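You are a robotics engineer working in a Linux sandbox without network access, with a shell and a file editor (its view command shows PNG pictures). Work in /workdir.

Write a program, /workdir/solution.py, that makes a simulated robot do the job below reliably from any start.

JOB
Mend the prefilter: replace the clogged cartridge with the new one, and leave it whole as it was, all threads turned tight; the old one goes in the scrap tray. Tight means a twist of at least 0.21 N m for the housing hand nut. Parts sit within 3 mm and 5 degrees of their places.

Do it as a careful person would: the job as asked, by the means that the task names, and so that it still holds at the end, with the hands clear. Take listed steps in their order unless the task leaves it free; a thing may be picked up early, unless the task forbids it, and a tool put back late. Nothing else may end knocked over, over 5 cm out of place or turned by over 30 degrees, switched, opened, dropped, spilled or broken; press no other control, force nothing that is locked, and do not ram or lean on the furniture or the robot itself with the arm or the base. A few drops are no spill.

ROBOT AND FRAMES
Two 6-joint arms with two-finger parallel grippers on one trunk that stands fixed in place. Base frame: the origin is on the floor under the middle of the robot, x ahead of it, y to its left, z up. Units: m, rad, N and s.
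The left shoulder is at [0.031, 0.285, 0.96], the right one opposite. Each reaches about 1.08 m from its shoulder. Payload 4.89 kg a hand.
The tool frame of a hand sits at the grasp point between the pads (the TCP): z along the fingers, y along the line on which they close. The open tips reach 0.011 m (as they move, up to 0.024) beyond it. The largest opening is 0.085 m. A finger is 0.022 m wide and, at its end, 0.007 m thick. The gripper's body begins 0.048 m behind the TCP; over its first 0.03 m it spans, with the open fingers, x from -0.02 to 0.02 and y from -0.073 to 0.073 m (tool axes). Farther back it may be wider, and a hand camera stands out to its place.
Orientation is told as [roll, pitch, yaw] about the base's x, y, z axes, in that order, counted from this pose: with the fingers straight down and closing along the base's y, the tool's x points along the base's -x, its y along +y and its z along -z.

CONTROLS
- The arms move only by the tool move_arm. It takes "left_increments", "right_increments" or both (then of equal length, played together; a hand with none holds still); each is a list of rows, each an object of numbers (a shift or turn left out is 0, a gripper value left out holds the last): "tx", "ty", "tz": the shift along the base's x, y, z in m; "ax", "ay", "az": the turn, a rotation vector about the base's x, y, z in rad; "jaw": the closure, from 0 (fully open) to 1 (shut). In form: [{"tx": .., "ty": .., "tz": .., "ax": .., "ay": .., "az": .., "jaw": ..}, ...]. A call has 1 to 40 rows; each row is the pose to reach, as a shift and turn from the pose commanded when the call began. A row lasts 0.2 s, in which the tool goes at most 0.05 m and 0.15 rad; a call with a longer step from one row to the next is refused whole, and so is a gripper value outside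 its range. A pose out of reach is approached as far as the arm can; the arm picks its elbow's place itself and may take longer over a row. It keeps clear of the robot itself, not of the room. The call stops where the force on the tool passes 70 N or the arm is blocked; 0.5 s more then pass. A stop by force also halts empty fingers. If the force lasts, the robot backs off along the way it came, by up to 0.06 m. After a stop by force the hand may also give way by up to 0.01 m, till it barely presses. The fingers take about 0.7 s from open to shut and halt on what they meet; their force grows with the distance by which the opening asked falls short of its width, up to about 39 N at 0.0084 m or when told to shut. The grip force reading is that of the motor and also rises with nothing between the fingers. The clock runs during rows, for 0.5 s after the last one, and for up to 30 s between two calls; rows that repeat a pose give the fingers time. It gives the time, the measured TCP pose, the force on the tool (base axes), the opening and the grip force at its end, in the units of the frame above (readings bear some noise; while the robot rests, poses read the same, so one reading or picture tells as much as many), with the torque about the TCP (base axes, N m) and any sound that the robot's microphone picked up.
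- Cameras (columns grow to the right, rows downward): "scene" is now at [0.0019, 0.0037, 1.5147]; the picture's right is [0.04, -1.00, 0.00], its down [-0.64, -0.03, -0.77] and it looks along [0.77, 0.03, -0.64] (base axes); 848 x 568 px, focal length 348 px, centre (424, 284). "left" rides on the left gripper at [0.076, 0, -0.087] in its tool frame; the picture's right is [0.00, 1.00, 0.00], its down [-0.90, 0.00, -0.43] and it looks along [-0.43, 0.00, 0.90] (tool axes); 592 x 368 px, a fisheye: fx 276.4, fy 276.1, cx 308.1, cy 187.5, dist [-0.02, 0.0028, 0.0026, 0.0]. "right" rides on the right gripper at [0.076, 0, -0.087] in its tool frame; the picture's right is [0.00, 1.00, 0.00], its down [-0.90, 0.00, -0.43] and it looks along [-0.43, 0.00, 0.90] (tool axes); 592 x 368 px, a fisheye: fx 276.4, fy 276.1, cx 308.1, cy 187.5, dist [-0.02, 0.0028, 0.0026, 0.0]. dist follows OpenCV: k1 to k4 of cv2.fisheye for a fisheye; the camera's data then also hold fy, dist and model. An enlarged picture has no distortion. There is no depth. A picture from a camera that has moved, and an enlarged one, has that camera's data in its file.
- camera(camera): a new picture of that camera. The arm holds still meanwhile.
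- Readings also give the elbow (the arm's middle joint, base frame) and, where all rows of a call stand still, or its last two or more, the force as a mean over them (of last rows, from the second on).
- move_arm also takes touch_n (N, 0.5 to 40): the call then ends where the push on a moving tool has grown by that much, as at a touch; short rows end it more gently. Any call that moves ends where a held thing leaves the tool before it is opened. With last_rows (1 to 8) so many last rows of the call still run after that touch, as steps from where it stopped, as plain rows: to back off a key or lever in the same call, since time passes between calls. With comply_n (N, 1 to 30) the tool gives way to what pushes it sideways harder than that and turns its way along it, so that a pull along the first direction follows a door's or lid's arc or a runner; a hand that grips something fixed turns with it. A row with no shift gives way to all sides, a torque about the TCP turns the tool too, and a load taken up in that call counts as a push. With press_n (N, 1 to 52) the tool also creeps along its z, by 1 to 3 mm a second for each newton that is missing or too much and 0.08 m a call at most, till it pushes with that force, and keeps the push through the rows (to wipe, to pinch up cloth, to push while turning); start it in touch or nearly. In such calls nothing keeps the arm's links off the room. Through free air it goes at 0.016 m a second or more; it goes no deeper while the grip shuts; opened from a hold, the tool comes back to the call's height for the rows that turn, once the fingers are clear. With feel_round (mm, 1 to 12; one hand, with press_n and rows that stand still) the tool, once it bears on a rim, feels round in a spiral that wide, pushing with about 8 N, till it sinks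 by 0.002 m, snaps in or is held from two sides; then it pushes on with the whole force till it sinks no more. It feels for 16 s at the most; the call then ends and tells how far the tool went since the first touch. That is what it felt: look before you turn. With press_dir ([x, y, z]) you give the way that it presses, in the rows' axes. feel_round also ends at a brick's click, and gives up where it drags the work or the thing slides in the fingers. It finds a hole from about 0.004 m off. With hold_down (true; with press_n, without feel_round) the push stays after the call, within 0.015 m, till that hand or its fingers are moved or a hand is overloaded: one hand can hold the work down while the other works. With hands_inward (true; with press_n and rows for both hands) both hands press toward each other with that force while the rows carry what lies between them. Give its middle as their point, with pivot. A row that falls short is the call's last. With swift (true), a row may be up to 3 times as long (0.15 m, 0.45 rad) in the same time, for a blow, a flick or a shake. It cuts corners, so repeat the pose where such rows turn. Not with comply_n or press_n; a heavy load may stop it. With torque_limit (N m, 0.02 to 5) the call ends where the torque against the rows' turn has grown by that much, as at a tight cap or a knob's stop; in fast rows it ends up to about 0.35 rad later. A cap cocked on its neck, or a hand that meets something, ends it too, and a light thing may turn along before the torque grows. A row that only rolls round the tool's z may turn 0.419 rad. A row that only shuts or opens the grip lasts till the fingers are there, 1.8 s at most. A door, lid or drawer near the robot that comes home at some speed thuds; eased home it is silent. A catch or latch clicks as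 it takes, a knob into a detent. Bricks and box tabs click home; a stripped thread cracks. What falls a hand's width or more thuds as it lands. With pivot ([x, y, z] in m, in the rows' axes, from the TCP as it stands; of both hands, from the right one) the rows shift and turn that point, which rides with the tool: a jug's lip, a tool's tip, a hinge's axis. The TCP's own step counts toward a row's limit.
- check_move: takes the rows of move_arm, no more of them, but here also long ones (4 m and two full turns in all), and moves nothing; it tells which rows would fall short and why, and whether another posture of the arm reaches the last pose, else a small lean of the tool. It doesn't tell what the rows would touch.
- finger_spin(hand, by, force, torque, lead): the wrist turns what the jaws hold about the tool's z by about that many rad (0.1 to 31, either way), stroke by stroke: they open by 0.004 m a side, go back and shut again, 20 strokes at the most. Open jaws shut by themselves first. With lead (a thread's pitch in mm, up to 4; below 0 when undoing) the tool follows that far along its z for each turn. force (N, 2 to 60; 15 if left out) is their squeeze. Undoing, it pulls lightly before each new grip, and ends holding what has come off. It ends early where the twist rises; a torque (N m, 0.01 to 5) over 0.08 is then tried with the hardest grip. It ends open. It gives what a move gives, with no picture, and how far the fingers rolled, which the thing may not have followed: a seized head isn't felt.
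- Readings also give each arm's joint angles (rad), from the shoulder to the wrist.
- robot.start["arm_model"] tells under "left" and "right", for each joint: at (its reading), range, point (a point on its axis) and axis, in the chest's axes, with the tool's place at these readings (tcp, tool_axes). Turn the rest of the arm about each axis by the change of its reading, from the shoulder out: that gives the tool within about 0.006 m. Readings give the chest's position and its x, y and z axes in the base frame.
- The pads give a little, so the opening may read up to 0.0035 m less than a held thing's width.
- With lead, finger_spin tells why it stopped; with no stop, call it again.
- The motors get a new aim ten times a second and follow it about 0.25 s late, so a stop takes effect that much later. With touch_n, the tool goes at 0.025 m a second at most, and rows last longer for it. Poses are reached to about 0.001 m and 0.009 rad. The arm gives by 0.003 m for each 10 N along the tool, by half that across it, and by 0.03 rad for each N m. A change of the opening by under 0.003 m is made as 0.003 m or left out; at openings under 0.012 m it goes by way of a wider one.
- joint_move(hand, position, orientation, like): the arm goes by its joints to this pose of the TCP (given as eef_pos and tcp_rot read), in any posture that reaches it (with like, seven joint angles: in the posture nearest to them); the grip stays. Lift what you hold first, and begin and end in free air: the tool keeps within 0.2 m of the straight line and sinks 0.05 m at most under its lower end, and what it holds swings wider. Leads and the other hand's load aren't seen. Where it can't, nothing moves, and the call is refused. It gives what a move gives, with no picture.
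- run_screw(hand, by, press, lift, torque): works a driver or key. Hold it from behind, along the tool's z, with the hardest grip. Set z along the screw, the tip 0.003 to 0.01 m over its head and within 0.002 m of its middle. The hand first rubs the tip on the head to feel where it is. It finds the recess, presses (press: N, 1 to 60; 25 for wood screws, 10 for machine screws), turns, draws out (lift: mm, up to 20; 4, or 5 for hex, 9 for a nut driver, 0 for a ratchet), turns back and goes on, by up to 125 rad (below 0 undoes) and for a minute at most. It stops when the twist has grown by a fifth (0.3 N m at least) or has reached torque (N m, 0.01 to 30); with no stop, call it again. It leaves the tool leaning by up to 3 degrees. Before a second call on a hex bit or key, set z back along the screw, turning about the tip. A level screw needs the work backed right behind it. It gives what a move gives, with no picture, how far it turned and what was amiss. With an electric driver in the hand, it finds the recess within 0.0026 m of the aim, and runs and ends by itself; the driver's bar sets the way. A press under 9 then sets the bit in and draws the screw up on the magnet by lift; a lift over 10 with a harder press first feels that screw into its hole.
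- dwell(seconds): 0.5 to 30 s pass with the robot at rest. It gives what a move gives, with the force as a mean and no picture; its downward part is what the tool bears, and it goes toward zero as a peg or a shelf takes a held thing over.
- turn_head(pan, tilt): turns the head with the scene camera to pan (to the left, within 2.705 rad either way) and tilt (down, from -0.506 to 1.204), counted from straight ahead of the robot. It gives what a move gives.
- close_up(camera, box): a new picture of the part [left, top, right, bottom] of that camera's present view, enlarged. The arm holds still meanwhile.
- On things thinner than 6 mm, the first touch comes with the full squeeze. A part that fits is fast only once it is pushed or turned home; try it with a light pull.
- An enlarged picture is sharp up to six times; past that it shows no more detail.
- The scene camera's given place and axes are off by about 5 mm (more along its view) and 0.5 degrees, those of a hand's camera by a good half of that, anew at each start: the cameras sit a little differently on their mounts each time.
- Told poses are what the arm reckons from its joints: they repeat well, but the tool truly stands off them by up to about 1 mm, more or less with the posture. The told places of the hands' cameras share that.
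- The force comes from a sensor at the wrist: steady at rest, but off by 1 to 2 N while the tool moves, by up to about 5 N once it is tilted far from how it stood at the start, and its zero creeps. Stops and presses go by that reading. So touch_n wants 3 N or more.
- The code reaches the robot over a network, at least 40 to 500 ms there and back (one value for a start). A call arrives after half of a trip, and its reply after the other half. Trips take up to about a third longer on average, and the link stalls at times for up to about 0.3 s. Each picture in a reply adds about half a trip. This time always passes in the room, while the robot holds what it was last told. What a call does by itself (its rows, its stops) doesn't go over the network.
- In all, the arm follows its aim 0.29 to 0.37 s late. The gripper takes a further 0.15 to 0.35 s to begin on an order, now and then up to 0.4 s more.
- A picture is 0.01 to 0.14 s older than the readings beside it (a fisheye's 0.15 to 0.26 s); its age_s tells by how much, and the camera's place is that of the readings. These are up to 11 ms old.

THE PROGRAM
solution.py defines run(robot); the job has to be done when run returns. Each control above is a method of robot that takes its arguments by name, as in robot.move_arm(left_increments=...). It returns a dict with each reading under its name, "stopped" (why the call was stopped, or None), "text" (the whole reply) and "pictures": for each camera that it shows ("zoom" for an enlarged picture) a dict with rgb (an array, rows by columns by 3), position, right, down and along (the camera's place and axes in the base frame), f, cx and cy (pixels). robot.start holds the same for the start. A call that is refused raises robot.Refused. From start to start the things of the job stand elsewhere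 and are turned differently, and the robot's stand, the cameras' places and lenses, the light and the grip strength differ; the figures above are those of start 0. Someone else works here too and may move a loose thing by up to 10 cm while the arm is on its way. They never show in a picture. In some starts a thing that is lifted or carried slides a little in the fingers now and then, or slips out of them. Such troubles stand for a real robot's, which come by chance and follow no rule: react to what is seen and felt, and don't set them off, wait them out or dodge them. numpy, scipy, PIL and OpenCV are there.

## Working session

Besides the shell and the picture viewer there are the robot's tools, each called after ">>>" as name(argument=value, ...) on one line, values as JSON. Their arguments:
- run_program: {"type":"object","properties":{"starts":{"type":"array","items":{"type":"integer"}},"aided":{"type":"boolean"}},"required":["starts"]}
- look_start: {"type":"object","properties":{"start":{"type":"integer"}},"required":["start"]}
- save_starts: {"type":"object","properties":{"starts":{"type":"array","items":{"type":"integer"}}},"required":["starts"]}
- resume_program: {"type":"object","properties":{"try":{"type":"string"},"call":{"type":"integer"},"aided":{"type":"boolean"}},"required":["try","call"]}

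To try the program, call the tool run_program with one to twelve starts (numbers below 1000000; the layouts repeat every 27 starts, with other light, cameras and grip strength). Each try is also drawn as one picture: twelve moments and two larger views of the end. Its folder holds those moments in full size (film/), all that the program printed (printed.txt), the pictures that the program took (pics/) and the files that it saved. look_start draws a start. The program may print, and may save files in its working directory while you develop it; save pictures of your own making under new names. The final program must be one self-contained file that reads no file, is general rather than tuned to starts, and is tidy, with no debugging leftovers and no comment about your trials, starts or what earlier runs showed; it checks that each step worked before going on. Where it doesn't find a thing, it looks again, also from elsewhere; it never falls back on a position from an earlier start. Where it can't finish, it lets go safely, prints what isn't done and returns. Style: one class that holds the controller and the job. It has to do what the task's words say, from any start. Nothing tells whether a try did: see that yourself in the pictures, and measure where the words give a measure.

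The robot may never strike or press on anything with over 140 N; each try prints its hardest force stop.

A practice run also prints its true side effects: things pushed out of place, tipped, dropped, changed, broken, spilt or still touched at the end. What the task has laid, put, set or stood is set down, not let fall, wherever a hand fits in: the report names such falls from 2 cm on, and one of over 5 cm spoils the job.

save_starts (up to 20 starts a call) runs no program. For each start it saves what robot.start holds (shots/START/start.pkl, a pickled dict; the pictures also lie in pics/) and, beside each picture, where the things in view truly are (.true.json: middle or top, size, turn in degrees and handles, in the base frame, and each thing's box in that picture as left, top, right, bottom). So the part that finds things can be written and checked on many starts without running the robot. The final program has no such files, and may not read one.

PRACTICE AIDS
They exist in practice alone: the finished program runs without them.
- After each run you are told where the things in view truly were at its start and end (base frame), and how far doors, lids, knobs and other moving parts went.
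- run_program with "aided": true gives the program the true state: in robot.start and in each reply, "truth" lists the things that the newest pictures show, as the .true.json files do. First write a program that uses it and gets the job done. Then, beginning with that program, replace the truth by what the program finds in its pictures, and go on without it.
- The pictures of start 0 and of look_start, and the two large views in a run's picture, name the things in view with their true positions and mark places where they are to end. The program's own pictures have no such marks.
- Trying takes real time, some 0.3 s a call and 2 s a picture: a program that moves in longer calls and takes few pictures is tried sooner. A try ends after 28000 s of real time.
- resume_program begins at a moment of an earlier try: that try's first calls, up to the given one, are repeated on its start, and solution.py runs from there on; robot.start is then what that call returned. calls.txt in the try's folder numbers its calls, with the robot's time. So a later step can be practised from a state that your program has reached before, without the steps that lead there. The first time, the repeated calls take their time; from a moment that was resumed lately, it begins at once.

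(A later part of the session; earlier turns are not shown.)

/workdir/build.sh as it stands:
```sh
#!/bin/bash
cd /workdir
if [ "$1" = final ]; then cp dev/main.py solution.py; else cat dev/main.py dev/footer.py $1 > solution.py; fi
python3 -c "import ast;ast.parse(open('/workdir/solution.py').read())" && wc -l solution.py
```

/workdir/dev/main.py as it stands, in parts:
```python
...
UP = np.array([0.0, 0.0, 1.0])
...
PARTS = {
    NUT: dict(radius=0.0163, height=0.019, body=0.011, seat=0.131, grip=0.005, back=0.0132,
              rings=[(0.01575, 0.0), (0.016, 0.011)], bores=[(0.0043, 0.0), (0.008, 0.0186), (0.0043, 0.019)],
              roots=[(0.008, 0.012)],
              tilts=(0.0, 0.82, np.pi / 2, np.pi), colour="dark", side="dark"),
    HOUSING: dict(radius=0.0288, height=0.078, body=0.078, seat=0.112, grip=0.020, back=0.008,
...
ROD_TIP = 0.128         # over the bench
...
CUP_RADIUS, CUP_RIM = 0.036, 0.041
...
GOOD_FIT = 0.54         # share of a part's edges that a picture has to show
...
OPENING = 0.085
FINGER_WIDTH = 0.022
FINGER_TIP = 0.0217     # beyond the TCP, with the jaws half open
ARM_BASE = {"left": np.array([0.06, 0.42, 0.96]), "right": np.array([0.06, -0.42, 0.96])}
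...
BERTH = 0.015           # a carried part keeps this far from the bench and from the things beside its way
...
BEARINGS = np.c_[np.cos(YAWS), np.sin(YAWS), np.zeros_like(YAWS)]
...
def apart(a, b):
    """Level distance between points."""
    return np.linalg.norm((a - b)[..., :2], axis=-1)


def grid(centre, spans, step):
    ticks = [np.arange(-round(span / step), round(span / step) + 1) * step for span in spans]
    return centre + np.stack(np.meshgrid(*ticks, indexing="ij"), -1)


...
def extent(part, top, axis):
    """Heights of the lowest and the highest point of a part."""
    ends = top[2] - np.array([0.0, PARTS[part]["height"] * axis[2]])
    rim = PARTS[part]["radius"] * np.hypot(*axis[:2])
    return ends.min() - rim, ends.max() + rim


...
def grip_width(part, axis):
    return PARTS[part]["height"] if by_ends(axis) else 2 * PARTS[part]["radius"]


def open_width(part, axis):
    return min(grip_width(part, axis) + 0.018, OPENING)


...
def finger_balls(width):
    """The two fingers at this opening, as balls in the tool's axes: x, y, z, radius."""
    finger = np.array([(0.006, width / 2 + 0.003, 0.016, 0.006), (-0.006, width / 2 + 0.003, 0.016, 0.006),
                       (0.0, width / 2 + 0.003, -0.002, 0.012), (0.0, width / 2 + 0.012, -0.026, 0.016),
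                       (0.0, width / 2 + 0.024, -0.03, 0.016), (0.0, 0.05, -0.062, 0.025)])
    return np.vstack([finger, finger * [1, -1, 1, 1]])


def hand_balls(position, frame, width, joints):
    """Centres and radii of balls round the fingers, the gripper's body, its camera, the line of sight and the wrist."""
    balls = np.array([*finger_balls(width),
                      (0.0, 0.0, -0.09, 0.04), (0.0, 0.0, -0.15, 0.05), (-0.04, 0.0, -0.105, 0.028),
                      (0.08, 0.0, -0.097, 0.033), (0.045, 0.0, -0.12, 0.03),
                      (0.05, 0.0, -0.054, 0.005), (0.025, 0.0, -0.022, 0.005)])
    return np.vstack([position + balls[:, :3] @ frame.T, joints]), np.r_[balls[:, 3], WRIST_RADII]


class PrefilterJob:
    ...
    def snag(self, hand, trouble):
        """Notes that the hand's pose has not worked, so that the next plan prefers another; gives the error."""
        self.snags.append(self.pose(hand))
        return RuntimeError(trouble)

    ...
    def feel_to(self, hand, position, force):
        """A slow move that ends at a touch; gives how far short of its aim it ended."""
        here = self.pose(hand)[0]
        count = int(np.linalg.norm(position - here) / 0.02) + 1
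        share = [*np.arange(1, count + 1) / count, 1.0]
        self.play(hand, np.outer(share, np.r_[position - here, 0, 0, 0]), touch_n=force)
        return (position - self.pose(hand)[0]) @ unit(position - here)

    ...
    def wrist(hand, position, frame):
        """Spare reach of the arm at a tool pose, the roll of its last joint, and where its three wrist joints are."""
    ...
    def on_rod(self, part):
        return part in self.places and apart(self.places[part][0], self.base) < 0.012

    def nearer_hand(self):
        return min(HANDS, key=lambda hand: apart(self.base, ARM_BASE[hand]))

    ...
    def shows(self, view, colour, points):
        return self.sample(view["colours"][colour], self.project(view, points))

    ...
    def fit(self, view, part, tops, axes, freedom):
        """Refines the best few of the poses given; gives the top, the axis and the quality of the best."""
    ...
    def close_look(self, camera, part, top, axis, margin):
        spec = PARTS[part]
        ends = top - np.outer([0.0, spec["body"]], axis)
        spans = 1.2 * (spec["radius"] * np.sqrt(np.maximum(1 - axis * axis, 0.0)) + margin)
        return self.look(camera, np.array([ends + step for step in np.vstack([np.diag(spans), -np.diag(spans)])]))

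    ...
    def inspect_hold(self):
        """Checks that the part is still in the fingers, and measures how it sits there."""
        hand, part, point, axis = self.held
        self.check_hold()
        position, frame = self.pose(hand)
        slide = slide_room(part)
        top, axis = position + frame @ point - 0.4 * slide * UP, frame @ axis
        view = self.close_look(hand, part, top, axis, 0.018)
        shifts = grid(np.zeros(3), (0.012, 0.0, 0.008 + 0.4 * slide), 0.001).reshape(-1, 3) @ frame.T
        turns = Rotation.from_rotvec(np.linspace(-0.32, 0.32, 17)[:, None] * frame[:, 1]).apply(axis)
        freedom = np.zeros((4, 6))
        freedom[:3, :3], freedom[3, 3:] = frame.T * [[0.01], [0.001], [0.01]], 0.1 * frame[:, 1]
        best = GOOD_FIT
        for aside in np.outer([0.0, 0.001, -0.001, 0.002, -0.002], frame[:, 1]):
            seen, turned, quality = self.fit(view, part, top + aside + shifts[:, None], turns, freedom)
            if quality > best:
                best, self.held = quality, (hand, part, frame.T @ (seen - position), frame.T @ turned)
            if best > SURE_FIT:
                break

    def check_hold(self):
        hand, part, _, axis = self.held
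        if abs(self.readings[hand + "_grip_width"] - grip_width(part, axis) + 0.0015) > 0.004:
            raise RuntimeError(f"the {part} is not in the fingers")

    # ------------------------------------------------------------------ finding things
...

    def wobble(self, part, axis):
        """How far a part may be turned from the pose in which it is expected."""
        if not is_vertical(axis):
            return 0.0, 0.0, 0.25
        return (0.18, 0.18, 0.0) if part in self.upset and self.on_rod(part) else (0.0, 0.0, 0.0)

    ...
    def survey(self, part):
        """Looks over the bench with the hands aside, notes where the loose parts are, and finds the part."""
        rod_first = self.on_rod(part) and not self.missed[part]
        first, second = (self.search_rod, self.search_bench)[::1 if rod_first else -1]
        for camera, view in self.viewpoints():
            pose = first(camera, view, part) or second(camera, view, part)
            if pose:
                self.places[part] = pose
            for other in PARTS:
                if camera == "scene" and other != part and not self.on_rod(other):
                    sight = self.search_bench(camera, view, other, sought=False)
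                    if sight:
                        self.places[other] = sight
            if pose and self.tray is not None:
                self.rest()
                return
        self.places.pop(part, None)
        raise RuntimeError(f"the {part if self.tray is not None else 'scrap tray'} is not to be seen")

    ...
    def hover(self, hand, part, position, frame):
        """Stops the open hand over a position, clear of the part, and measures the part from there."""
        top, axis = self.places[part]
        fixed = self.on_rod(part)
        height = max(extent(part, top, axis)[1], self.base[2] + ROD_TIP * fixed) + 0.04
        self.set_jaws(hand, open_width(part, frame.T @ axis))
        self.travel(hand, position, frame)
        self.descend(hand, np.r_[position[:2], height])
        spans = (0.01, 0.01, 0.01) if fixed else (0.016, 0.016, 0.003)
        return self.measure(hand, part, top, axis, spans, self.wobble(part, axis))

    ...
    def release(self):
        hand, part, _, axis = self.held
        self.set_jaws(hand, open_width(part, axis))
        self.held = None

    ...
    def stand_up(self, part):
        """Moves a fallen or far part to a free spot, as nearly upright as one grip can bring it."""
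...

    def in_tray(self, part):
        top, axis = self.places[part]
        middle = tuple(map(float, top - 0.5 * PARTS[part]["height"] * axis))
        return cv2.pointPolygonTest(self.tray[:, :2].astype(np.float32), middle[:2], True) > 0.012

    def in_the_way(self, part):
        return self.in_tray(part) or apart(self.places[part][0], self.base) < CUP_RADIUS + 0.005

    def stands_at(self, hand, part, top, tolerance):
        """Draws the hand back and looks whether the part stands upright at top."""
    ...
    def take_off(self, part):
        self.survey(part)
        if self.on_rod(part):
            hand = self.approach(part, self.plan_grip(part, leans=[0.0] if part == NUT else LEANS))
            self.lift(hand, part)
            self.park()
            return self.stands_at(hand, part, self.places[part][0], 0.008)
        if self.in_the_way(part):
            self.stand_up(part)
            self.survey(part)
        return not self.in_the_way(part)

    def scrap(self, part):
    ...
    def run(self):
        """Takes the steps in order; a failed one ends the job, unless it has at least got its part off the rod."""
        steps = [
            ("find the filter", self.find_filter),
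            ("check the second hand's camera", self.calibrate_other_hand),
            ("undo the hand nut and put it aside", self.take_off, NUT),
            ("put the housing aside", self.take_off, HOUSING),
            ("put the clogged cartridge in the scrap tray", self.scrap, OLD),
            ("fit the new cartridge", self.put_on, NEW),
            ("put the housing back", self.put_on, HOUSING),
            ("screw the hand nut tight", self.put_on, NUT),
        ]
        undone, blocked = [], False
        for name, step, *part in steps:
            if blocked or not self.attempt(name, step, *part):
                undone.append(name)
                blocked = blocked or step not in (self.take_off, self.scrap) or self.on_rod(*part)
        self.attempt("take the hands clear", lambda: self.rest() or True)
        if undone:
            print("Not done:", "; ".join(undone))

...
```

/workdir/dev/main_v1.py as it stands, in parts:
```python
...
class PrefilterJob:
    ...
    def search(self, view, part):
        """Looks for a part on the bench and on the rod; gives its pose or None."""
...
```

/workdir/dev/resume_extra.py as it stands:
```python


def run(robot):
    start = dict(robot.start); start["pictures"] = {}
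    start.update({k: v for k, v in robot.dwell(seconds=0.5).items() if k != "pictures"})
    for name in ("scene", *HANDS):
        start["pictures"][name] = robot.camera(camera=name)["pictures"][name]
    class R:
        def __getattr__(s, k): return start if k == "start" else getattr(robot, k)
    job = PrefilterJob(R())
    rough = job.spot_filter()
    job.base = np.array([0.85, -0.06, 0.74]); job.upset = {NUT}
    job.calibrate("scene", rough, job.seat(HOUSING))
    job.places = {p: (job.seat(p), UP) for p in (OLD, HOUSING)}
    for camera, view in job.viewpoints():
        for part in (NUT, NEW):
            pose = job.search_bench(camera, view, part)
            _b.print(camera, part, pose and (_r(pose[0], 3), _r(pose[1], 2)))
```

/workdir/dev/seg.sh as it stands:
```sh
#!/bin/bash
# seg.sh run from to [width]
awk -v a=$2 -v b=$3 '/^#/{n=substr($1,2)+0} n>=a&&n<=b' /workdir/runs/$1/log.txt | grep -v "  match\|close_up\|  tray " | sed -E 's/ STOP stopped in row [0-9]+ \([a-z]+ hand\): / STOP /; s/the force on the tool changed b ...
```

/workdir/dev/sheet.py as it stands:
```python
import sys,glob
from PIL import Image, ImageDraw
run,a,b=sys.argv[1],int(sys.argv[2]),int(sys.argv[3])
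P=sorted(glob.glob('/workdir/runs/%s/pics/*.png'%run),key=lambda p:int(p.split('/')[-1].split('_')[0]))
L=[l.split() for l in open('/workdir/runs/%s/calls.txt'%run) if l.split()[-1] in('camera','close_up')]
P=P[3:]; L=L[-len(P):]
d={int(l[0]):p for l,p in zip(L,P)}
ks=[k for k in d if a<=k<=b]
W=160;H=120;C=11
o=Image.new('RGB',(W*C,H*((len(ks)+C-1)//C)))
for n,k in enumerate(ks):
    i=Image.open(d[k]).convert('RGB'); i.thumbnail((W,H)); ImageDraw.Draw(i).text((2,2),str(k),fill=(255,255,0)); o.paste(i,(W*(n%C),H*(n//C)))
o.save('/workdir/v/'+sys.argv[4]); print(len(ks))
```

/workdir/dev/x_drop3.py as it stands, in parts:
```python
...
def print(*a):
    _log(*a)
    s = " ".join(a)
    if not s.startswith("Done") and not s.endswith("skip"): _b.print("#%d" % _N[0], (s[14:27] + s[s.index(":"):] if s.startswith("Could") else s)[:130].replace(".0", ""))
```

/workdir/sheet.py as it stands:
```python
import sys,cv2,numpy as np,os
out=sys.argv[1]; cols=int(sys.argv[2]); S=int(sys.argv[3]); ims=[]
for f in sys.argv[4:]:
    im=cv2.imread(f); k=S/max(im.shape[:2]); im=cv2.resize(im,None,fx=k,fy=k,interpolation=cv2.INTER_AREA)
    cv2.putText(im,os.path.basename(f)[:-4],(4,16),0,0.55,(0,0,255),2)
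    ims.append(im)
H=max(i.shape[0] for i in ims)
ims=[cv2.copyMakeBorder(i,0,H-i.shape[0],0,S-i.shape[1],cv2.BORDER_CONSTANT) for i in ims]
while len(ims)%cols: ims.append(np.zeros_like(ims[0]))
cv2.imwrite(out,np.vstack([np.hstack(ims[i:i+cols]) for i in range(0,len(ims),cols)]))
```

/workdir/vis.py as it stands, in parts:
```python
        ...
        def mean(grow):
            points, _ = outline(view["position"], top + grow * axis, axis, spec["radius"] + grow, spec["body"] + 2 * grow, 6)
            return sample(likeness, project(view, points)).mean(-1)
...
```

```bash
cd /workdir && python3 - <<'E'
s=open('dev/main.py').read()
def rep(a,b):
    global s
    assert s.count(a)==1,a
    s=s.replace(a,b)
rep('''FINGER_WIDTH = 0.022
''','''JAW_PLAY = 0.018        # the jaws open this much wider than a part
FINGER_WIDTH = 0.022
''')
rep('grip_width(part, axis) + 0.018, OPENING','grip_width(part, axis) + JAW_PLAY, OPENING')
rep('''"""Centres and radii of balls round the fingers, the gripper's body, its camera, the line of sight and the wrist."""
    balls = np.array([*finger_balls(width),
''','''"""Centres and radii of balls round the fingers, open and gripping, the body, the camera, its view and the wrist."""
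    balls = np.array([*finger_balls(width), *finger_balls(max(width - JAW_PLAY, 0.0)),
''')
# lift: let go on the spot when the grip is wrong
rep('''            self.check_hold()
            short = self.feel_to(hand, position + BERTH * UP, 20.0)
            if short > 0.006 and self.readings[hand + "_contact_force"][2] < -8.0:
                self.release()
''','''            if not self.holds():
                self.release()
                raise self.snag(hand, f"the fingers do not shut cleanly on the {part}")
            short = self.feel_to(hand, position + BERTH * UP, 20.0)
            if short > 0.006 and self.readings[hand + "_contact_force"][2] < -8.0:
                self.release()
''')
rep('''    def check_hold(self):
        hand, part, _, axis = self.held
        if abs(self.readings[hand + "_grip_width"] - grip_width(part, axis) + 0.0015) > 0.004:
            raise RuntimeError(f"the {part} is not in the fingers")
''','''    def holds(self):
        hand, part, _, axis = self.held
        return abs(self.readings[hand + "_grip_width"] - grip_width(part, axis) + 0.0015) < 0.004

    def check_hold(self):
        if not self.holds():
            raise RuntimeError(f"the {self.held[1]} is not in the fingers")
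''')
rep('''    def nearer_hand(self):''','''    def on_filter(self, part):
        return part in self.places and apart(self.middle(part), self.base) < CUP_RADIUS + 0.005

    def in_tray(self, part):
        middle = tuple(map(float, self.middle(part)[:2]))
        return cv2.pointPolygonTest(self.tray[:, :2].astype(np.float32), middle, True) > 0.012

    def on_bench(self, part):
        return not (self.on_filter(part) or self.tray is not None and self.in_tray(part))

    def middle(self, part):
        top, axis = self.places[part]
        return top - 0.5 * PARTS[part]["height"] * axis

    def nearer_hand(self):''')
rep('''    def in_tray(self, part):
        top, axis = self.places[part]
        middle = tuple(map(float, top - 0.5 * PARTS[part]["height"] * axis))
        return cv2.pointPolygonTest(self.tray[:, :2].astype(np.float32), middle[:2], True) > 0.012

    def in_the_way(self, part):
        return self.in_tray(part) or apart(self.places[part][0], self.base) < CUP_RADIUS + 0.005

''','')
rep('''        if self.in_the_way(part):
            self.stand_up(part)
            self.survey(part)
        return not self.in_the_way(part)
''','''        if not self.on_bench(part):
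            self.stand_up(part)
            self.survey(part)
        return self.on_bench(part)
''')
rep('''    def wobble(self, part, axis):''','''    def search_askew(self, camera, part):
        """Looks for a fallen part that has caught on the rod's tip at any angle; gives its pose or None."""
        spec, tip = PARTS[part], self.base + ROD_TIP * UP
        radius, half = spec["radius"], 0.5 * spec["body"]
        view = self.close_look(camera, part, tip + half * UP, UP, 1.5 * radius)
        middles = grid(tip, radius * np.array([1.2, 1.2, 0.5]), radius / 9).reshape(-1, 1, 3)
        ring = 0.8 * min(radius, half) * BEARINGS[::5, :2] @ [view["right"], view["down"]]
        middles = middles[self.shows(view, spec["colour"], middles + ring).mean(1) > 0.7]
        if not len(middles):
            return None
        axes = np.vstack([np.sin(tilt) * BEARINGS[::2] + np.cos(tilt) * UP for tilt in np.arange(0.2, 1.5, 0.15)])
        top, axis, quality = self.fit(view, part, middles + half * axes, axes, np.diag([0.01] * 3 + [0.1] * 3))
        return (top, axis) if quality > 1.1 * GOOD_FIT else None

    def wobble(self, part, axis):''')
rep('''            pose = first(camera, view, part) or second(camera, view, part)
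''','''            pose = first(camera, view, part) or second(camera, view, part)
            if not pose and part in self.upset:
                pose = self.search_askew(camera, part)
''')
rep('''        self.places.pop(part, None)
''','''        # The part may lie where another one was last seen, so the places on the bench are forgotten too.
        self.places = {other: pose for other, pose in self.places.items() if other != part and not self.on_bench(other)}
''')
rep('''        fixed = self.on_rod(part)
        height = max(extent(part, top, axis)[1], self.base[2] + ROD_TIP * fixed) + 0.04
''','''        aloft = self.on_filter(part)
        height = max(extent(part, top, axis)[1], self.base[2] + ROD_TIP * aloft) + 0.04
''')
rep('(0.01, 0.01, 0.01) if fixed else','(0.01, 0.01, 0.01) if aloft else')
rep('''return (0.18, 0.18, 0.0) if part in self.upset and self.on_rod(part) else''','''return (0.18, 0.18, 0.0) if part in self.upset and self.on_filter(part) else''')
rep('''"""Takes the steps in order; a failed one ends the job, unless it has at least got its part off the rod."""''','''"""Takes the steps in order; a failed one ends the job, unless it has only lost a part that had to come off."""''')
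rep('''                blocked = blocked or step not in (self.take_off, self.scrap) or self.on_rod(*part)
''','''                lost = step in (self.take_off, self.scrap) and part[0] in self.upset and not self.on_filter(*part)
                blocked = blocked or not lost
''')
open('dev/main.py','w').write(s)
E
awk 'length>120' dev/main.py; grep -n "in_the_way" dev/main.py dev/mkresume.py; for r in 72:101 69:534 74:133; do grep -B3 -A1 "^#${r#*:} " runs/052_start${r%:*}/log.txt | cut -c1-110; done; timeout 400 python3 dev/t_skim.py 0 9 | cut -c1-180
```

```text
#98 210.2 carry>skim>follow R p[0.8526,-0.0673,0.9677] r[0.002,-0.075,0.311] F[-0.5,-0.3,-0.6] Tz0.01 w0.0575
#99 211.5 follow>release>set_jaws R p[0.8526,-0.0674,0.9678] r[0.0,-0.075,0.311] F[-0.5,0.1,-0.1] Tz0.0 w0.075
#100 215.7 travel>go>follow R p[0.5105,-0.3893,1.1203] r[0.002,-0.005,-0.001] F[-0.5,0.6,0.6] Tz0.03 w0.0756
#101  skim>follow>look camera {'camera': 'scene'}
TEST DROP housing row
#531 1096.9 follow>release>set_jaws R p[0.8037,-0.0169,0.9095] r[0.0,0.0,0.305] F[-0.1,0.1,-0.3] Tz0.05 w0.050
#532 1098.3 rise>go>follow R p[0.8038,-0.0169,0.9228] r[0.0,0.0,0.305] F[0.3,0.7,-0.9] Tz0.02 w0.0508
#533 1102.6 travel>go>follow R p[0.5097,-0.3897,1.1208] r[0.002,0.003,0.002] F[0.4,0.3,0.6] Tz0.04 w0.0508
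#534  skim>follow>look camera {'camera': 'scene'}
TEST DROP hand nut row
#130 254.9 follow>release>set_jaws L p[0.8946,0.023,0.8656] r[-0.003,-0.164,-0.344] F[1.3,-0.1,0.3] Tz-0.02 w0
#131 256.5 rise>go>follow L p[0.8942,0.023,0.9235] r[-0.003,-0.164,-0.344] F[1.5,0.1,0.5] Tz-0.03 w0.0616
#132 261.0 travel>go>follow L p[0.5103,0.3902,1.1195] r[-0.002,0.0,0.003] F[1.3,0.5,-0.1] Tz0.0 w0.0616
#133  skim>follow>look camera {'camera': 'scene'}
TEST DROP clogged cartridge row
0 35 rows h86 sp5 gap19 | 52 rows h90 sp9 gap44 | 42 rows h87 sp4 gap34 | 30 rows h71 sp13 gap34 | 44 rows h73 sp9 gap41 | 35 rows h60 sp5 gap20 |
9 40 rows h71 sp16 gap18 | 56 rows h80 sp20 gap42 | 41 rows h88 sp25 gap34 | 35 rows h65 sp11 gap30 | 48 rows h76 sp20 gap40 | 40 rows h65 sp16 gap19 |
18 30 rows h78 sp23 gap20 | 53 rows h74 sp28 gap42 | 39 rows h89 sp2 gap34 | 40 rows h70 sp11 gap32 | 45 rows h64 sp27 gap42 | 30 rows h67 sp23 gap20 |
```

```bash
cd /workdir && python3 dev/mkresume.py 052_start72:101 052_start69:534 052_start74:133
```

```text
1414 solution.py
052_start72:101 215.8 [0.8499, -0.0599, 0.7399] 3 {'housing'}
052_start69:534 1102.9 [0.8, -0.0101, 0.74] 7 {'hand nut'}
052_start74:133 261.0 [0.8499, -0.06, 0.7402] 4 {'clogged cartridge'}
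```

>>> resume_program(try="052_start72", call=101)

```text
start 72: the program ran to its end; ended at 738 s after 220 calls; force stops 0; side effects: none; picture: runs/053_start72/film.png
truly, at the start (base frame, m): new cartridge middle [0.767, -0.284, 0.772], turned 14.0 degrees; filter housing middle [0.85, -0.06, 0.813], turned -90.0 degrees; housing hand nut middle [0.85, -0.06, 0.861], turned -90.0 degrees; scrap tray inside top [0.848, 0.098, 0.744], turned -7.0 degrees
truly, at the end (base frame, m): new cartridge middle [0.851, -0.06, 0.806], turned 30.0 degrees; filter housing middle [0.85, -0.061, 0.813], turned -8.0 degrees; housing hand nut middle [0.85, -0.06, 0.861], turned 110.0 degrees; clogged cartridge middle [0.856, 0.099, 0.776], turned -80.0 degrees; scrap tray inside top [0.848, 0.098, 0.744], turned -7.0 degrees
#101 Could not yet fit the new cartridge: the check afterwards failed
```

>>> resume_program(try="052_start74", call=133)

```text
start 74: the program ran to its end; ended at 2742 s after 831 calls; force stops 0; side effects: none; picture: runs/054_start74/film.png
truly, at the start (base frame, m): new cartridge middle [0.843, -0.211, 0.772], turned -149.0 degrees; filter housing middle [0.85, -0.06, 0.813], turned -90.0 degrees; housing hand nut middle [0.85, -0.06, 0.861], turned -90.0 degrees; scrap tray inside top [0.838, 0.134, 0.744], turned -21.0 degrees
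truly, at the end (base frame, m): 
#38 Could not yet put the clogged cartridge in the scrap tray: the fingers do not shut cleanly on the clogged cartridge
#79 Could not yet put the clogged cartridge in the scrap tray: the fingers do not shut cleanly on the clogged cartridge
#121 Could not yet put the clogged cartridge in the scrap tray: the fingers do not shut cleanly on the clogged cartridge
#164 Could not yet put the clogged cartridge in the scrap tray: the fingers do not shut cleanly on the clogged cartridge
#206 Could not yet put the clogged cartridge in the scrap tray: the fingers do not shut cleanly on the clogged cartridge
#248 Could not yet put the clogged cartridge in the scrap tray: the fingers do not shut cleanly on the clogged cartridge
#290 Could not yet put the clogged cartridge in the scrap tray: the fingers do not shut cleanly on the clogged cartridge
#334 Could not yet put the clogged cartridge in the scrap tray: the fingers do not shut cleanly on the clogged cartridge
#380 Could not yet put the clogged cartridge in the scrap tray: the fingers do not shut cleanly on the clogged cartridge
#425 Could not yet put the clogged cartridge in the scrap tray: the fingers do not shut cleanly on the clogged cartridge
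#487 Could not yet put the housing back: the housing does not go over the rod
#527 Could not yet put the housing back: the housing does not go over the rod
#566 Could not yet put the housing back: the housing does not go over the rod
#606 Could not yet put the housing back: the housing does not go over the rod
#647 Could not yet put the housing back: the housing does not go over the rod
#663 Could not yet put the housing back: the right camera does not find the housing where it should be
#697 Could not yet put the housing back: the housing does not go over the rod
#739 Could not yet put the housing back: the housing does not go over the rod
#780 Could not yet put the housing back: the housing does not go over the rod
#819 Could not yet put the housing back: the housing does not go over the rod
#827 Not done: put the clogged cartridge in the scrap tray; put the housing back; screw the hand nut tight
```

>>> resume_program(try="052_start69", call=534)

```text
start 69: the program ran to its end; ended at 1506 s after 150 calls; force stops 0; side effects: none; picture: runs/055_start69/film.png
truly, at the start (base frame, m): new cartridge middle [0.752, -0.152, 0.772], turned 68.0 degrees; filter housing middle [0.8, -0.01, 0.813], turned -90.0 degrees; housing hand nut middle [0.8, -0.01, 0.861], turned -90.0 degrees; scrap tray inside top [0.872, 0.15, 0.744], turned -12.0 degrees
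truly, at the end (base frame, m): filter housing middle [0.801, -0.01, 0.813], turned -52.0 degrees; housing hand nut middle [0.8, -0.01, 0.861], turned -102.0 degrees; clogged cartridge middle [0.875, 0.153, 0.765], turned 12.0 degrees; scrap tray inside top [0.872, 0.151, 0.744], turned -12.0 degrees
```

```bash
cd /workdir && dev/seg.sh 053_start72 88 126 175 | grep -v "^     fit.*q 0.[0-4]" | head -60
```

```text
     fit new cartridge [0.767, -0.2834, 0.8049] axis [0.0, 0.0] q 0.78 moved [0.3, -0.1, -0.2] 
#89 392.3 approach>go>follow R p[0.7665,-0.284,0.795] r[-0.007,-0.002,-0.003] F[-0.4,0.0,0.4] Tz0.01 w0.0619
#90 393.6 approach>go>follow R p[0.7677,-0.2829,0.7951] r[0.003,0.007,-0.003] F[-0.7,-0.2,0.6] Tz-0.03 w0.0619
#91 395.0 approach>go>follow R p[0.7669,-0.2839,0.7942] r[0.003,-0.002,0.005] F[-0.2,0.5,-0.1] Tz-0.01 w0.0619
#92 397.2 put_on>lift>set_jaws R p[0.7669,-0.2838,0.7942] r[0.002,-0.002,0.005] F[-0.3,0.0,0.2] Tz0.0 w0.0433
#93 398.7 put_on>lift>feel_to R p[0.7665,-0.2839,0.8095] r[0.003,-0.002,0.005] F[-0.7,0.1,-1.0] Tz0.0 w0.0433
#94 406.8 carry>skim>follow R p[0.8503,-0.0598,0.9569] r[0.0,-0.004,0.314] F[-0.1,-0.2,-0.7] Tz-0.01 w0.0433
     fit new cartridge [0.8509, -0.0597, 0.9675] axis [0.002, 0.001] q 0.74 moved [0.5, 0.0, 13.5] 
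     fit new cartridge [0.8504, -0.06, 0.9678] axis [-0.006, -0.002] q 0.71 moved [-0.3, 0.8, 13.8] 
#96 419.7 line_up>go>follow R p[0.8493,-0.0599,0.934] r[0.0,-0.004,0.314] F[-0.5,0.4,-0.6] Tz-0.01 w0.0433
#97 425.1 put_on>slide_on>feel_to R p[0.8494,-0.0601,0.8282] r[0.0,-0.004,0.314] F[-0.8,0.0,1.5] Tz0.0 w0.0433 STOP touch
#98 426.7 put_on>slide_on>feel_to R p[0.8496,-0.0601,0.8282] r[0.0,-0.004,0.314] F[-0.2,0.6,1.1] Tz-0.02 w0.0433 STOP touch
#99 428.1 slide_on>release>set_jaws R p[0.8496,-0.0601,0.8282] r[0.0,-0.004,0.314] F[-0.3,0.3,0.7] Tz-0.01 w0.0615
#100 430.0 rise>go>follow R p[0.8496,-0.0602,0.9076] r[0.0,-0.004,0.314] F[-0.8,-0.3,0.3] Tz-0.03 w0.0615
     fit new cartridge [0.8487, -0.0601, 0.8402] axis [0.0, 0.0] q 0.75 moved [-1.2, -0.2, 2.3] 
Could not yet fit the new cartridge: the check afterwards failed
#102 432.3 rise>go>follow R p[0.8493,-0.0602,0.9231] r[0.0,-0.004,0.314] F[-0.6,-0.1,-0.3] Tz0.0 w0.0615
#103 436.4 travel>go>follow R p[0.5103,-0.3899,1.1197] r[0.005,-0.002,0.002] F[-0.1,0.0,0.5] Tz-0.01 w0.0615
     fit new cartridge [0.8499, -0.0599, 0.8384] axis [0.0, 0.0] q 0.71 moved [0.0, 0.0, -19.5] 
     fit hand nut [0.8631, -0.2069, 0.7589] axis [0.0, 0.0] q 0.83 moved [1.2, 0.0, -0.0] 
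     fit housing [0.8896, -0.3984, 0.8179] axis [0.0, 0.0] q 0.83 moved [-2.3, 0.5, -0.0] 
     fit housing [0.8893, -0.3983, 0.7399] axis [0.0, 0.0] q 0.58 moved [-2.6, 0.6, -0.0] 
     fit clogged cartridge [0.8577, 0.099, 0.8079] axis [0.0, 0.0] q 0.77 moved [-7.2, -0.1, -0.0] 
#113 448.6 approach>hover>set_jaws R p[0.5103,-0.3898,1.1196] r[0.005,0.0,0.002] F[0.0,0.0,0.1] Tz-0.01 w0.0615
#114 452.8 travel>go>follow R p[0.8493,-0.0601,0.9233] r[0.0,-0.079,0.311] F[-0.5,-0.2,0.5] Tz0.02 w0.0615
#115 454.4 hover>descend>feel_to R p[0.8491,-0.0603,0.9077] r[0.0,-0.079,0.311] F[-0.5,0.1,0.9] Tz0.02 w0.0615
     fit new cartridge [0.8485, -0.0603, 0.84] axis [0.0, 0.0] q 0.76 moved [-1.4, -0.4, 1.6] 
#117 457.2 approach>go>follow R p[0.8482,-0.0602,0.9082] r[0.0,-0.079,0.311] F[-0.7,-0.3,0.3] Tz-0.01 w0.0615
#118 461.3 approach>descend>feel_to R p[0.8481,-0.0602,0.8294] r[0.0,-0.079,0.311] F[-0.9,0.1,0.5] Tz0.0 w0.0615
     fit new cartridge [0.8496, -0.0603, 0.8386] axis [0.0, 0.0] q 0.68 moved [1.1, -0.0, -1.4] 
#120 463.3 approach>go>follow R p[0.8492,-0.0604,0.8285] r[0.0,-0.078,0.32] F[-0.3,-0.1,0.8] Tz0.0 w0.0615
#121 465.9 put_on>lift>set_jaws R p[0.8492,-0.0603,0.8287] r[-0.002,-0.078,0.32] F[-0.5,0.4,0.8] Tz-0.01 w0.0433
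#122 467.4 put_on>lift>feel_to R p[0.8492,-0.0606,0.8436] r[0.0,-0.078,0.32] F[0.0,0.3,-0.9] Tz0.0 w0.0433
#123 470.6 rise>go>follow R p[0.8492,-0.0607,0.9554] r[0.0,-0.078,0.32] F[-0.8,0.5,-0.8] Tz-0.01 w0.0433
#124 472.1 carry>skim>follow R p[0.849,-0.0606,0.958] r[0.0,-0.079,0.311] F[-0.7,0.2,-1.0] Tz-0.02 w0.0433
     fit new cartridge [0.8497, -0.0607, 0.9681] axis [0.003, 0.001] q 0.76 moved [-0.1, -0.3, 13.6] 
#126 476.2 line_up>go>follow R p[0.8491,-0.0596,0.934] r[-0.004,-0.085,0.311] F[-0.7,0.5,-0.5] Tz0.0 w0.0433
```

```bash
cd /workdir; grep "lift>set_jaws" runs/054_start74/log.txt | cut -c1-130 | head -16; grep "tray True" runs/054_start74/log.txt | cut -c1-70 | uniq | head -12; dev/seg.sh 054_start74 455 490 165 | grep -v "^     fit.*q 0.[0-4]" | head -44; python3 dev/sheet.py 054_start74 455 490 s74b.png; python3 - <<'E'
import glob,re,numpy as np
D={}
for f in glob.glob('/workdir/runs/0[345]*/log.txt'):
    L=open(f).read().split('\n')
    for i,l in enumerate(L[:-3]):
        if l.startswith(('Done: fit','Done: put the housing back','Done: screw')) or 'check afterwards' in l and ('fit the' in l or 'back' in l or 'screw' in l):
            q=re.search(r'fit (.*?) \[.*moved (\[.*?\])',L[i-1])
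            if q: D.setdefault(q[1],[]).append(np.linalg.norm(eval(q[2])))
for k,v in D.items(): print(k,len(v),np.round(np.sort(v)[-8:],1))
E
```

```text
#37 365.6 scrap>lift>set_jaws R p[0.9105,0.0796,0.7683] r[0.003,-0.517,1.204] F[0.6,1.1,3.3] Tz-0.1 w0.0468
#78 477.0 scrap>lift>set_jaws R p[0.9018,0.0525,0.7684] r[-0.005,0.403,-1.934] F[0.0,0.3,-0.5] Tz0.06 w0.0468
#120 594.9 scrap>lift>set_jaws R p[0.9128,0.0772,0.7677] r[-0.011,0.649,-1.948] F[1.1,0.6,0.1] Tz-0.04 w0.0468
#163 714.9 scrap>lift>set_jaws R p[0.9045,0.0519,0.7682] r[-0.005,0.405,-1.948] F[-0.6,1.5,-0.1] Tz0.0 w0.0464
#205 823.9 scrap>lift>set_jaws R p[0.9161,0.0772,0.7683] r[0.003,-0.522,1.183] F[0.3,1.1,-0.5] Tz-0.05 w0.0468
#247 938.3 scrap>lift>set_jaws R p[0.9164,0.0751,0.7676] r[-0.007,0.649,-1.957] F[0.7,1.1,0.7] Tz0.04 w0.0468
#289 1051.2 scrap>lift>set_jaws R p[0.918,0.0757,0.7681] r[0.005,-0.52,1.194] F[-0.3,0.7,0.5] Tz-0.05 w0.0468
#333 1164.8 scrap>lift>set_jaws R p[0.9183,0.0731,0.7681] r[-0.003,0.644,-1.953] F[1.2,1.6,3.1] Tz0.0 w0.0468
#379 1285.0 scrap>lift>set_jaws R p[0.9203,0.0725,0.7678] r[-0.003,0.66,-1.948] F[1.5,0.6,2.7] Tz0.04 w0.0468
#424 1402.5 scrap>lift>set_jaws R p[0.9216,0.0722,0.7682] r[-0.013,0.647,-1.944] F[0.4,1.4,0.9] Tz0.02 w0.0468
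#444 1443.2 put_on>lift>set_jaws R p[0.8423,-0.2105,0.7937] r[0.005,0.002,0.112] F[-1.0,-0.8,3.3] Tz0.02 w0.0432
#468 1498.8 put_on>lift>set_jaws R p[0.9248,-0.2836,0.8052] r[0.001,-0.083,-0.009] F[0.3,-0.7,-0.5] Tz0.04 w0.058
#508 1640.9 put_on>lift>set_jaws R p[0.8615,-0.2069,0.8054] r[0.0,-0.08,0.103] F[-0.1,-0.4,-0.4] Tz0.03 w0.058
#548 1780.9 put_on>lift>set_jaws R p[0.8613,-0.2103,0.8104] r[-0.002,-0.08,0.103] F[0.9,0.1,1.4] Tz0.0 w0.058
#587 1910.6 put_on>lift>set_jaws R p[0.8609,-0.2079,0.8049] r[0.002,-0.086,0.101] F[-0.1,-1.4,1.9] Tz0.01 w0.058
#628 2046.7 put_on>lift>set_jaws R p[0.8571,-0.2046,0.8055] r[-0.002,-0.074,0.112] F[0.3,-0.7,-0.5] Tz0.02 w0.058
     tray True [0.845, 0.136, 0.77] [0.143, 0.15] None pipes [0.01, 1.
     tray True [0.847, 0.135, 0.77] [0.143, 0.15] None pipes [0.01, 1.
     tray True [0.849, 0.135, 0.77] [0.143, 0.151] None pipes [0.01, 1
     tray True [0.85, 0.135, 0.77] [0.142, 0.15] None pipes [0.0, 1.0,
     tray True [0.852, 0.135, 0.77] [0.142, 0.151] None pipes [0.0, 1.
     tray True [0.854, 0.134, 0.77] [0.143, 0.15] None pipes [0.0, 1.0
     tray True [0.854, 0.133, 0.77] [0.142, 0.151] None pipes [0.01, 1
     tray True [0.855, 0.133, 0.77] [0.142, 0.15] None pipes [0.0, 1.0
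     tray True [0.856, 0.132, 0.77] [0.143, 0.151] None pipes [0.01, 1
     tray True [0.857, 0.132, 0.77] [0.143, 0.15] None pipes [0.0, 1.0
     tray True [0.859, 0.131, 0.77] [0.144, 0.15] None pipes [0.01, 1.
     tray True [0.859, 0.131, 0.77] [0.143, 0.15] None pipes [0.01, 1.
#455 1476.6 travel>go>follow R p[0.5099,-0.3897,1.1198] r[-0.002,0.0,0.002] F[0.4,-0.7,-0.2] Tz0.02 w0.0612
     fit housing [0.9228, -0.2824, 0.8182] axis [0.0, 0.0] q 0.66 moved [-2.1, -0.4, 0.0] 
     fit hand nut [0.86, -0.3085, 0.7592] axis [0.0, 0.0] q 0.84 moved [1.1, 0.5, 0.0] 
     fit clogged cartridge [0.9327, 0.0914, 0.766] axis [0.418, 0.908] q 0.51 moved [-1.2, 31.5, 0.0] 
#460 1482.6 approach>hover>set_jaws R p[0.51,-0.3896,1.1198] r[-0.002,0.0,0.002] F[0.5,-0.4,-0.2] Tz0.02 w0.0764
#461 1486.4 travel>go>follow R p[0.922,-0.2828,0.9227] r[0.003,-0.075,0.0] F[0.1,-0.3,-0.6] Tz0.01 w0.0764
#462 1489.8 hover>descend>feel_to R p[0.9226,-0.2825,0.8584] r[0.003,-0.075,0.002] F[0.0,-0.6,-0.3] Tz0.02 w0.0764
     fit housing [0.9256, -0.2831, 0.8179] axis [0.0, 0.0] q 0.70 moved [2.8, -0.7, -0.3] 
#464 1492.1 approach>go>follow R p[0.9246,-0.2824,0.8586] r[0.003,-0.084,0.002] F[0.0,-0.6,-0.2] Tz0.03 w0.0764
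#465 1495.0 approach>descend>feel_to R p[0.9251,-0.2834,0.8057] r[0.003,-0.084,0.002] F[0.0,-0.3,-0.1] Tz0.01 w0.0764
     fit housing [0.9256, -0.2829, 0.817] axis [0.0, 0.0] q 0.66 moved [0.0, 0.1, -0.9] 
#467 1496.8 approach>go>follow R p[0.9247,-0.2834,0.8051] r[0.003,-0.083,-0.007] F[-0.2,-0.6,-0.1] Tz0.02 w0.0764
#468 1498.8 put_on>lift>set_jaws R p[0.9248,-0.2836,0.8052] r[0.001,-0.083,-0.009] F[0.3,-0.7,-0.5] Tz0.04 w0.058
#469 1500.2 put_on>lift>feel_to R p[0.9248,-0.2833,0.8199] r[0.001,-0.083,-0.009] F[0.1,-0.5,-1.3] Tz0.01 w0.058
#470 1501.9 rise>go>follow R p[0.9249,-0.2834,0.8547] r[0.001,-0.083,-0.009] F[-0.2,-0.6,-1.5] Tz0.0 w0.058
#471 1508.2 carry>skim>follow R p[0.8491,-0.0594,0.9703] r[0.0,-0.077,0.002] F[0.5,-0.6,-1.6] Tz0.02 w0.058
     fit housing [0.8496, -0.0597, 0.9831] axis [-0.001, -0.0] q 0.67 moved [-0.5, -0.3, 14.5] 
     fit housing [0.8558, -0.0586, 0.9781] axis [0.051, 0.0] q 0.59 moved [5.8, -0.2, 9.5] 
     fit housing [0.8496, -0.0597, 0.983] axis [-0.001, -0.0] q 0.66 moved [-0.5, 0.7, 14.4] 
     fit housing [0.857, -0.0578, 0.9779] axis [0.047, 0.0] q 0.53 moved [6.9, -0.4, 9.3] 
     fit housing [0.8558, -0.061, 0.9781] axis [0.047, 0.0] q 0.56 moved [5.8, 0.4, 9.5] 
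#473 1516.1 line_up>go>follow R p[0.849,-0.0597,0.9455] r[0.0,-0.077,0.002] F[0.4,-0.3,-1.1] Tz0.02 w0.058
#474 1518.8 put_on>slide_on>feel_to R p[0.8498,-0.0598,0.9031] r[0.0,-0.077,0.002] F[-0.3,-0.9,0.4] Tz0.03 w0.058 STOP touch
     fit housing [0.85, -0.0595, 0.9159] axis [-0.004, -0.0] q 0.67 moved [-0.3, 0.6, 13.6] 
     fit housing [0.8504, -0.0595, 0.9151] axis [0.003, 0.0] q 0.62 moved [0.1, -0.4, 12.8] 
     fit housing [0.8561, -0.0609, 0.911] axis [0.046, 0.0] q 0.56 moved [5.8, 0.2, 8.7] 
     fit housing [0.8549, -0.0587, 0.9133] axis [0.036, 0.0] q 0.57 moved [4.7, -0.6, 11.0] 
     fit housing [0.8574, -0.0623, 0.9103] axis [-0.001, -0.0] q 0.53 moved [7.2, -0.2, 8.0] 
#476 1527.0 line_up>go>follow R p[0.8495,-0.0608,0.9068] r[0.002,-0.075,0.002] F[-0.5,0.6,-1.3] Tz0.02 w0.058
#477 1528.2 put_on>slide_on>feel_to R p[0.8495,-0.0603,0.903] r[0.0,-0.077,0.002] F[0.4,-0.5,0.2] Tz0.01 w0.058 STOP touch
#478 1534.8 put_on>slide_on R p[0.8509,-0.0582,0.9038] r[-0.014,-0.073,0.006] F[0.8,-1.5,-0.1] Tz0.04 w0.058 STOP it sank and bears again,or is held from two sides; 
     fit housing [0.8524, -0.0577, 0.9167] axis [0.038, 0.014] q 0.66 moved [1.3, 0.0, 13.7] 
     fit housing [0.8591, -0.0563, 0.9116] axis [0.085, 0.014] q 0.56 moved [8.0, 0.5, 8.6] 
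     fit housing [0.8566, -0.0587, 0.9144] axis [0.074, 0.014] q 0.55 moved [5.5, 0.1, 11.4] 
     fit housing [0.8577, -0.0558, 0.9112] axis [0.033, 0.014] q 0.54 moved [6.6, 0.0, 8.3] 
     fit housing [0.8586, -0.0592, 0.9117] axis [0.081, 0.014] q 0.56 moved [7.5, 0.6, 8.7] 
#480 1543.9 line_up>go>follow R p[0.8485,-0.0606,0.9069] r[0.005,-0.107,0.003] F[-0.3,-0.7,-1.3] Tz0.02 w0.058
#481 1545.0 put_on>slide_on>feel_to R p[0.8489,-0.0606,0.9027] r[0.003,-0.107,0.003] F[0.2,-0.3,0.3] Tz0.04 w0.058 STOP touch
#482 1562.3 put_on>slide_on R p[0.8516,-0.0614,0.9035] r[0.014,-0.101,0.009] F[-3.7,8.5,6.4] Tz0.03 w0.058 ['the right tool went since the first touch: [0.0028,-0.00
     fit housing [0.8567, -0.0616, 0.9159] axis [0.086, -0.013] q 0.60 moved [3.9, -0.3, 13.0] 
     fit housing [0.8592, -0.0601, 0.912] axis [0.082, -0.013] q 0.54 moved [6.5, 0.2, 9.2] 
     fit housing [0.8549, -0.0621, 0.9161] axis [0.058, -0.013] q 0.57 moved [2.1, 0.2, 13.3] 
     fit housing [0.8614, -0.0597, 0.9114] axis [0.094, -0.013] q 0.53 moved [8.6, -0.4, 8.5] 
     fit housing [0.8596, -0.0631, 0.9117] axis [0.078, -0.013] q 0.50 moved [6.8, 0.2, 8.9] 
20
new cartridge 99 [1.7 1.7 1.8 1.8 1.9 2.1 2.3 2.6]
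housing 96 [1.4 1.4 1.4 1.4 1.4 1.5 1.7 2.1]
hand nut 90 [0.5 0.6 0.6 0.7 0.9 1.5 1.6 2.7]
```

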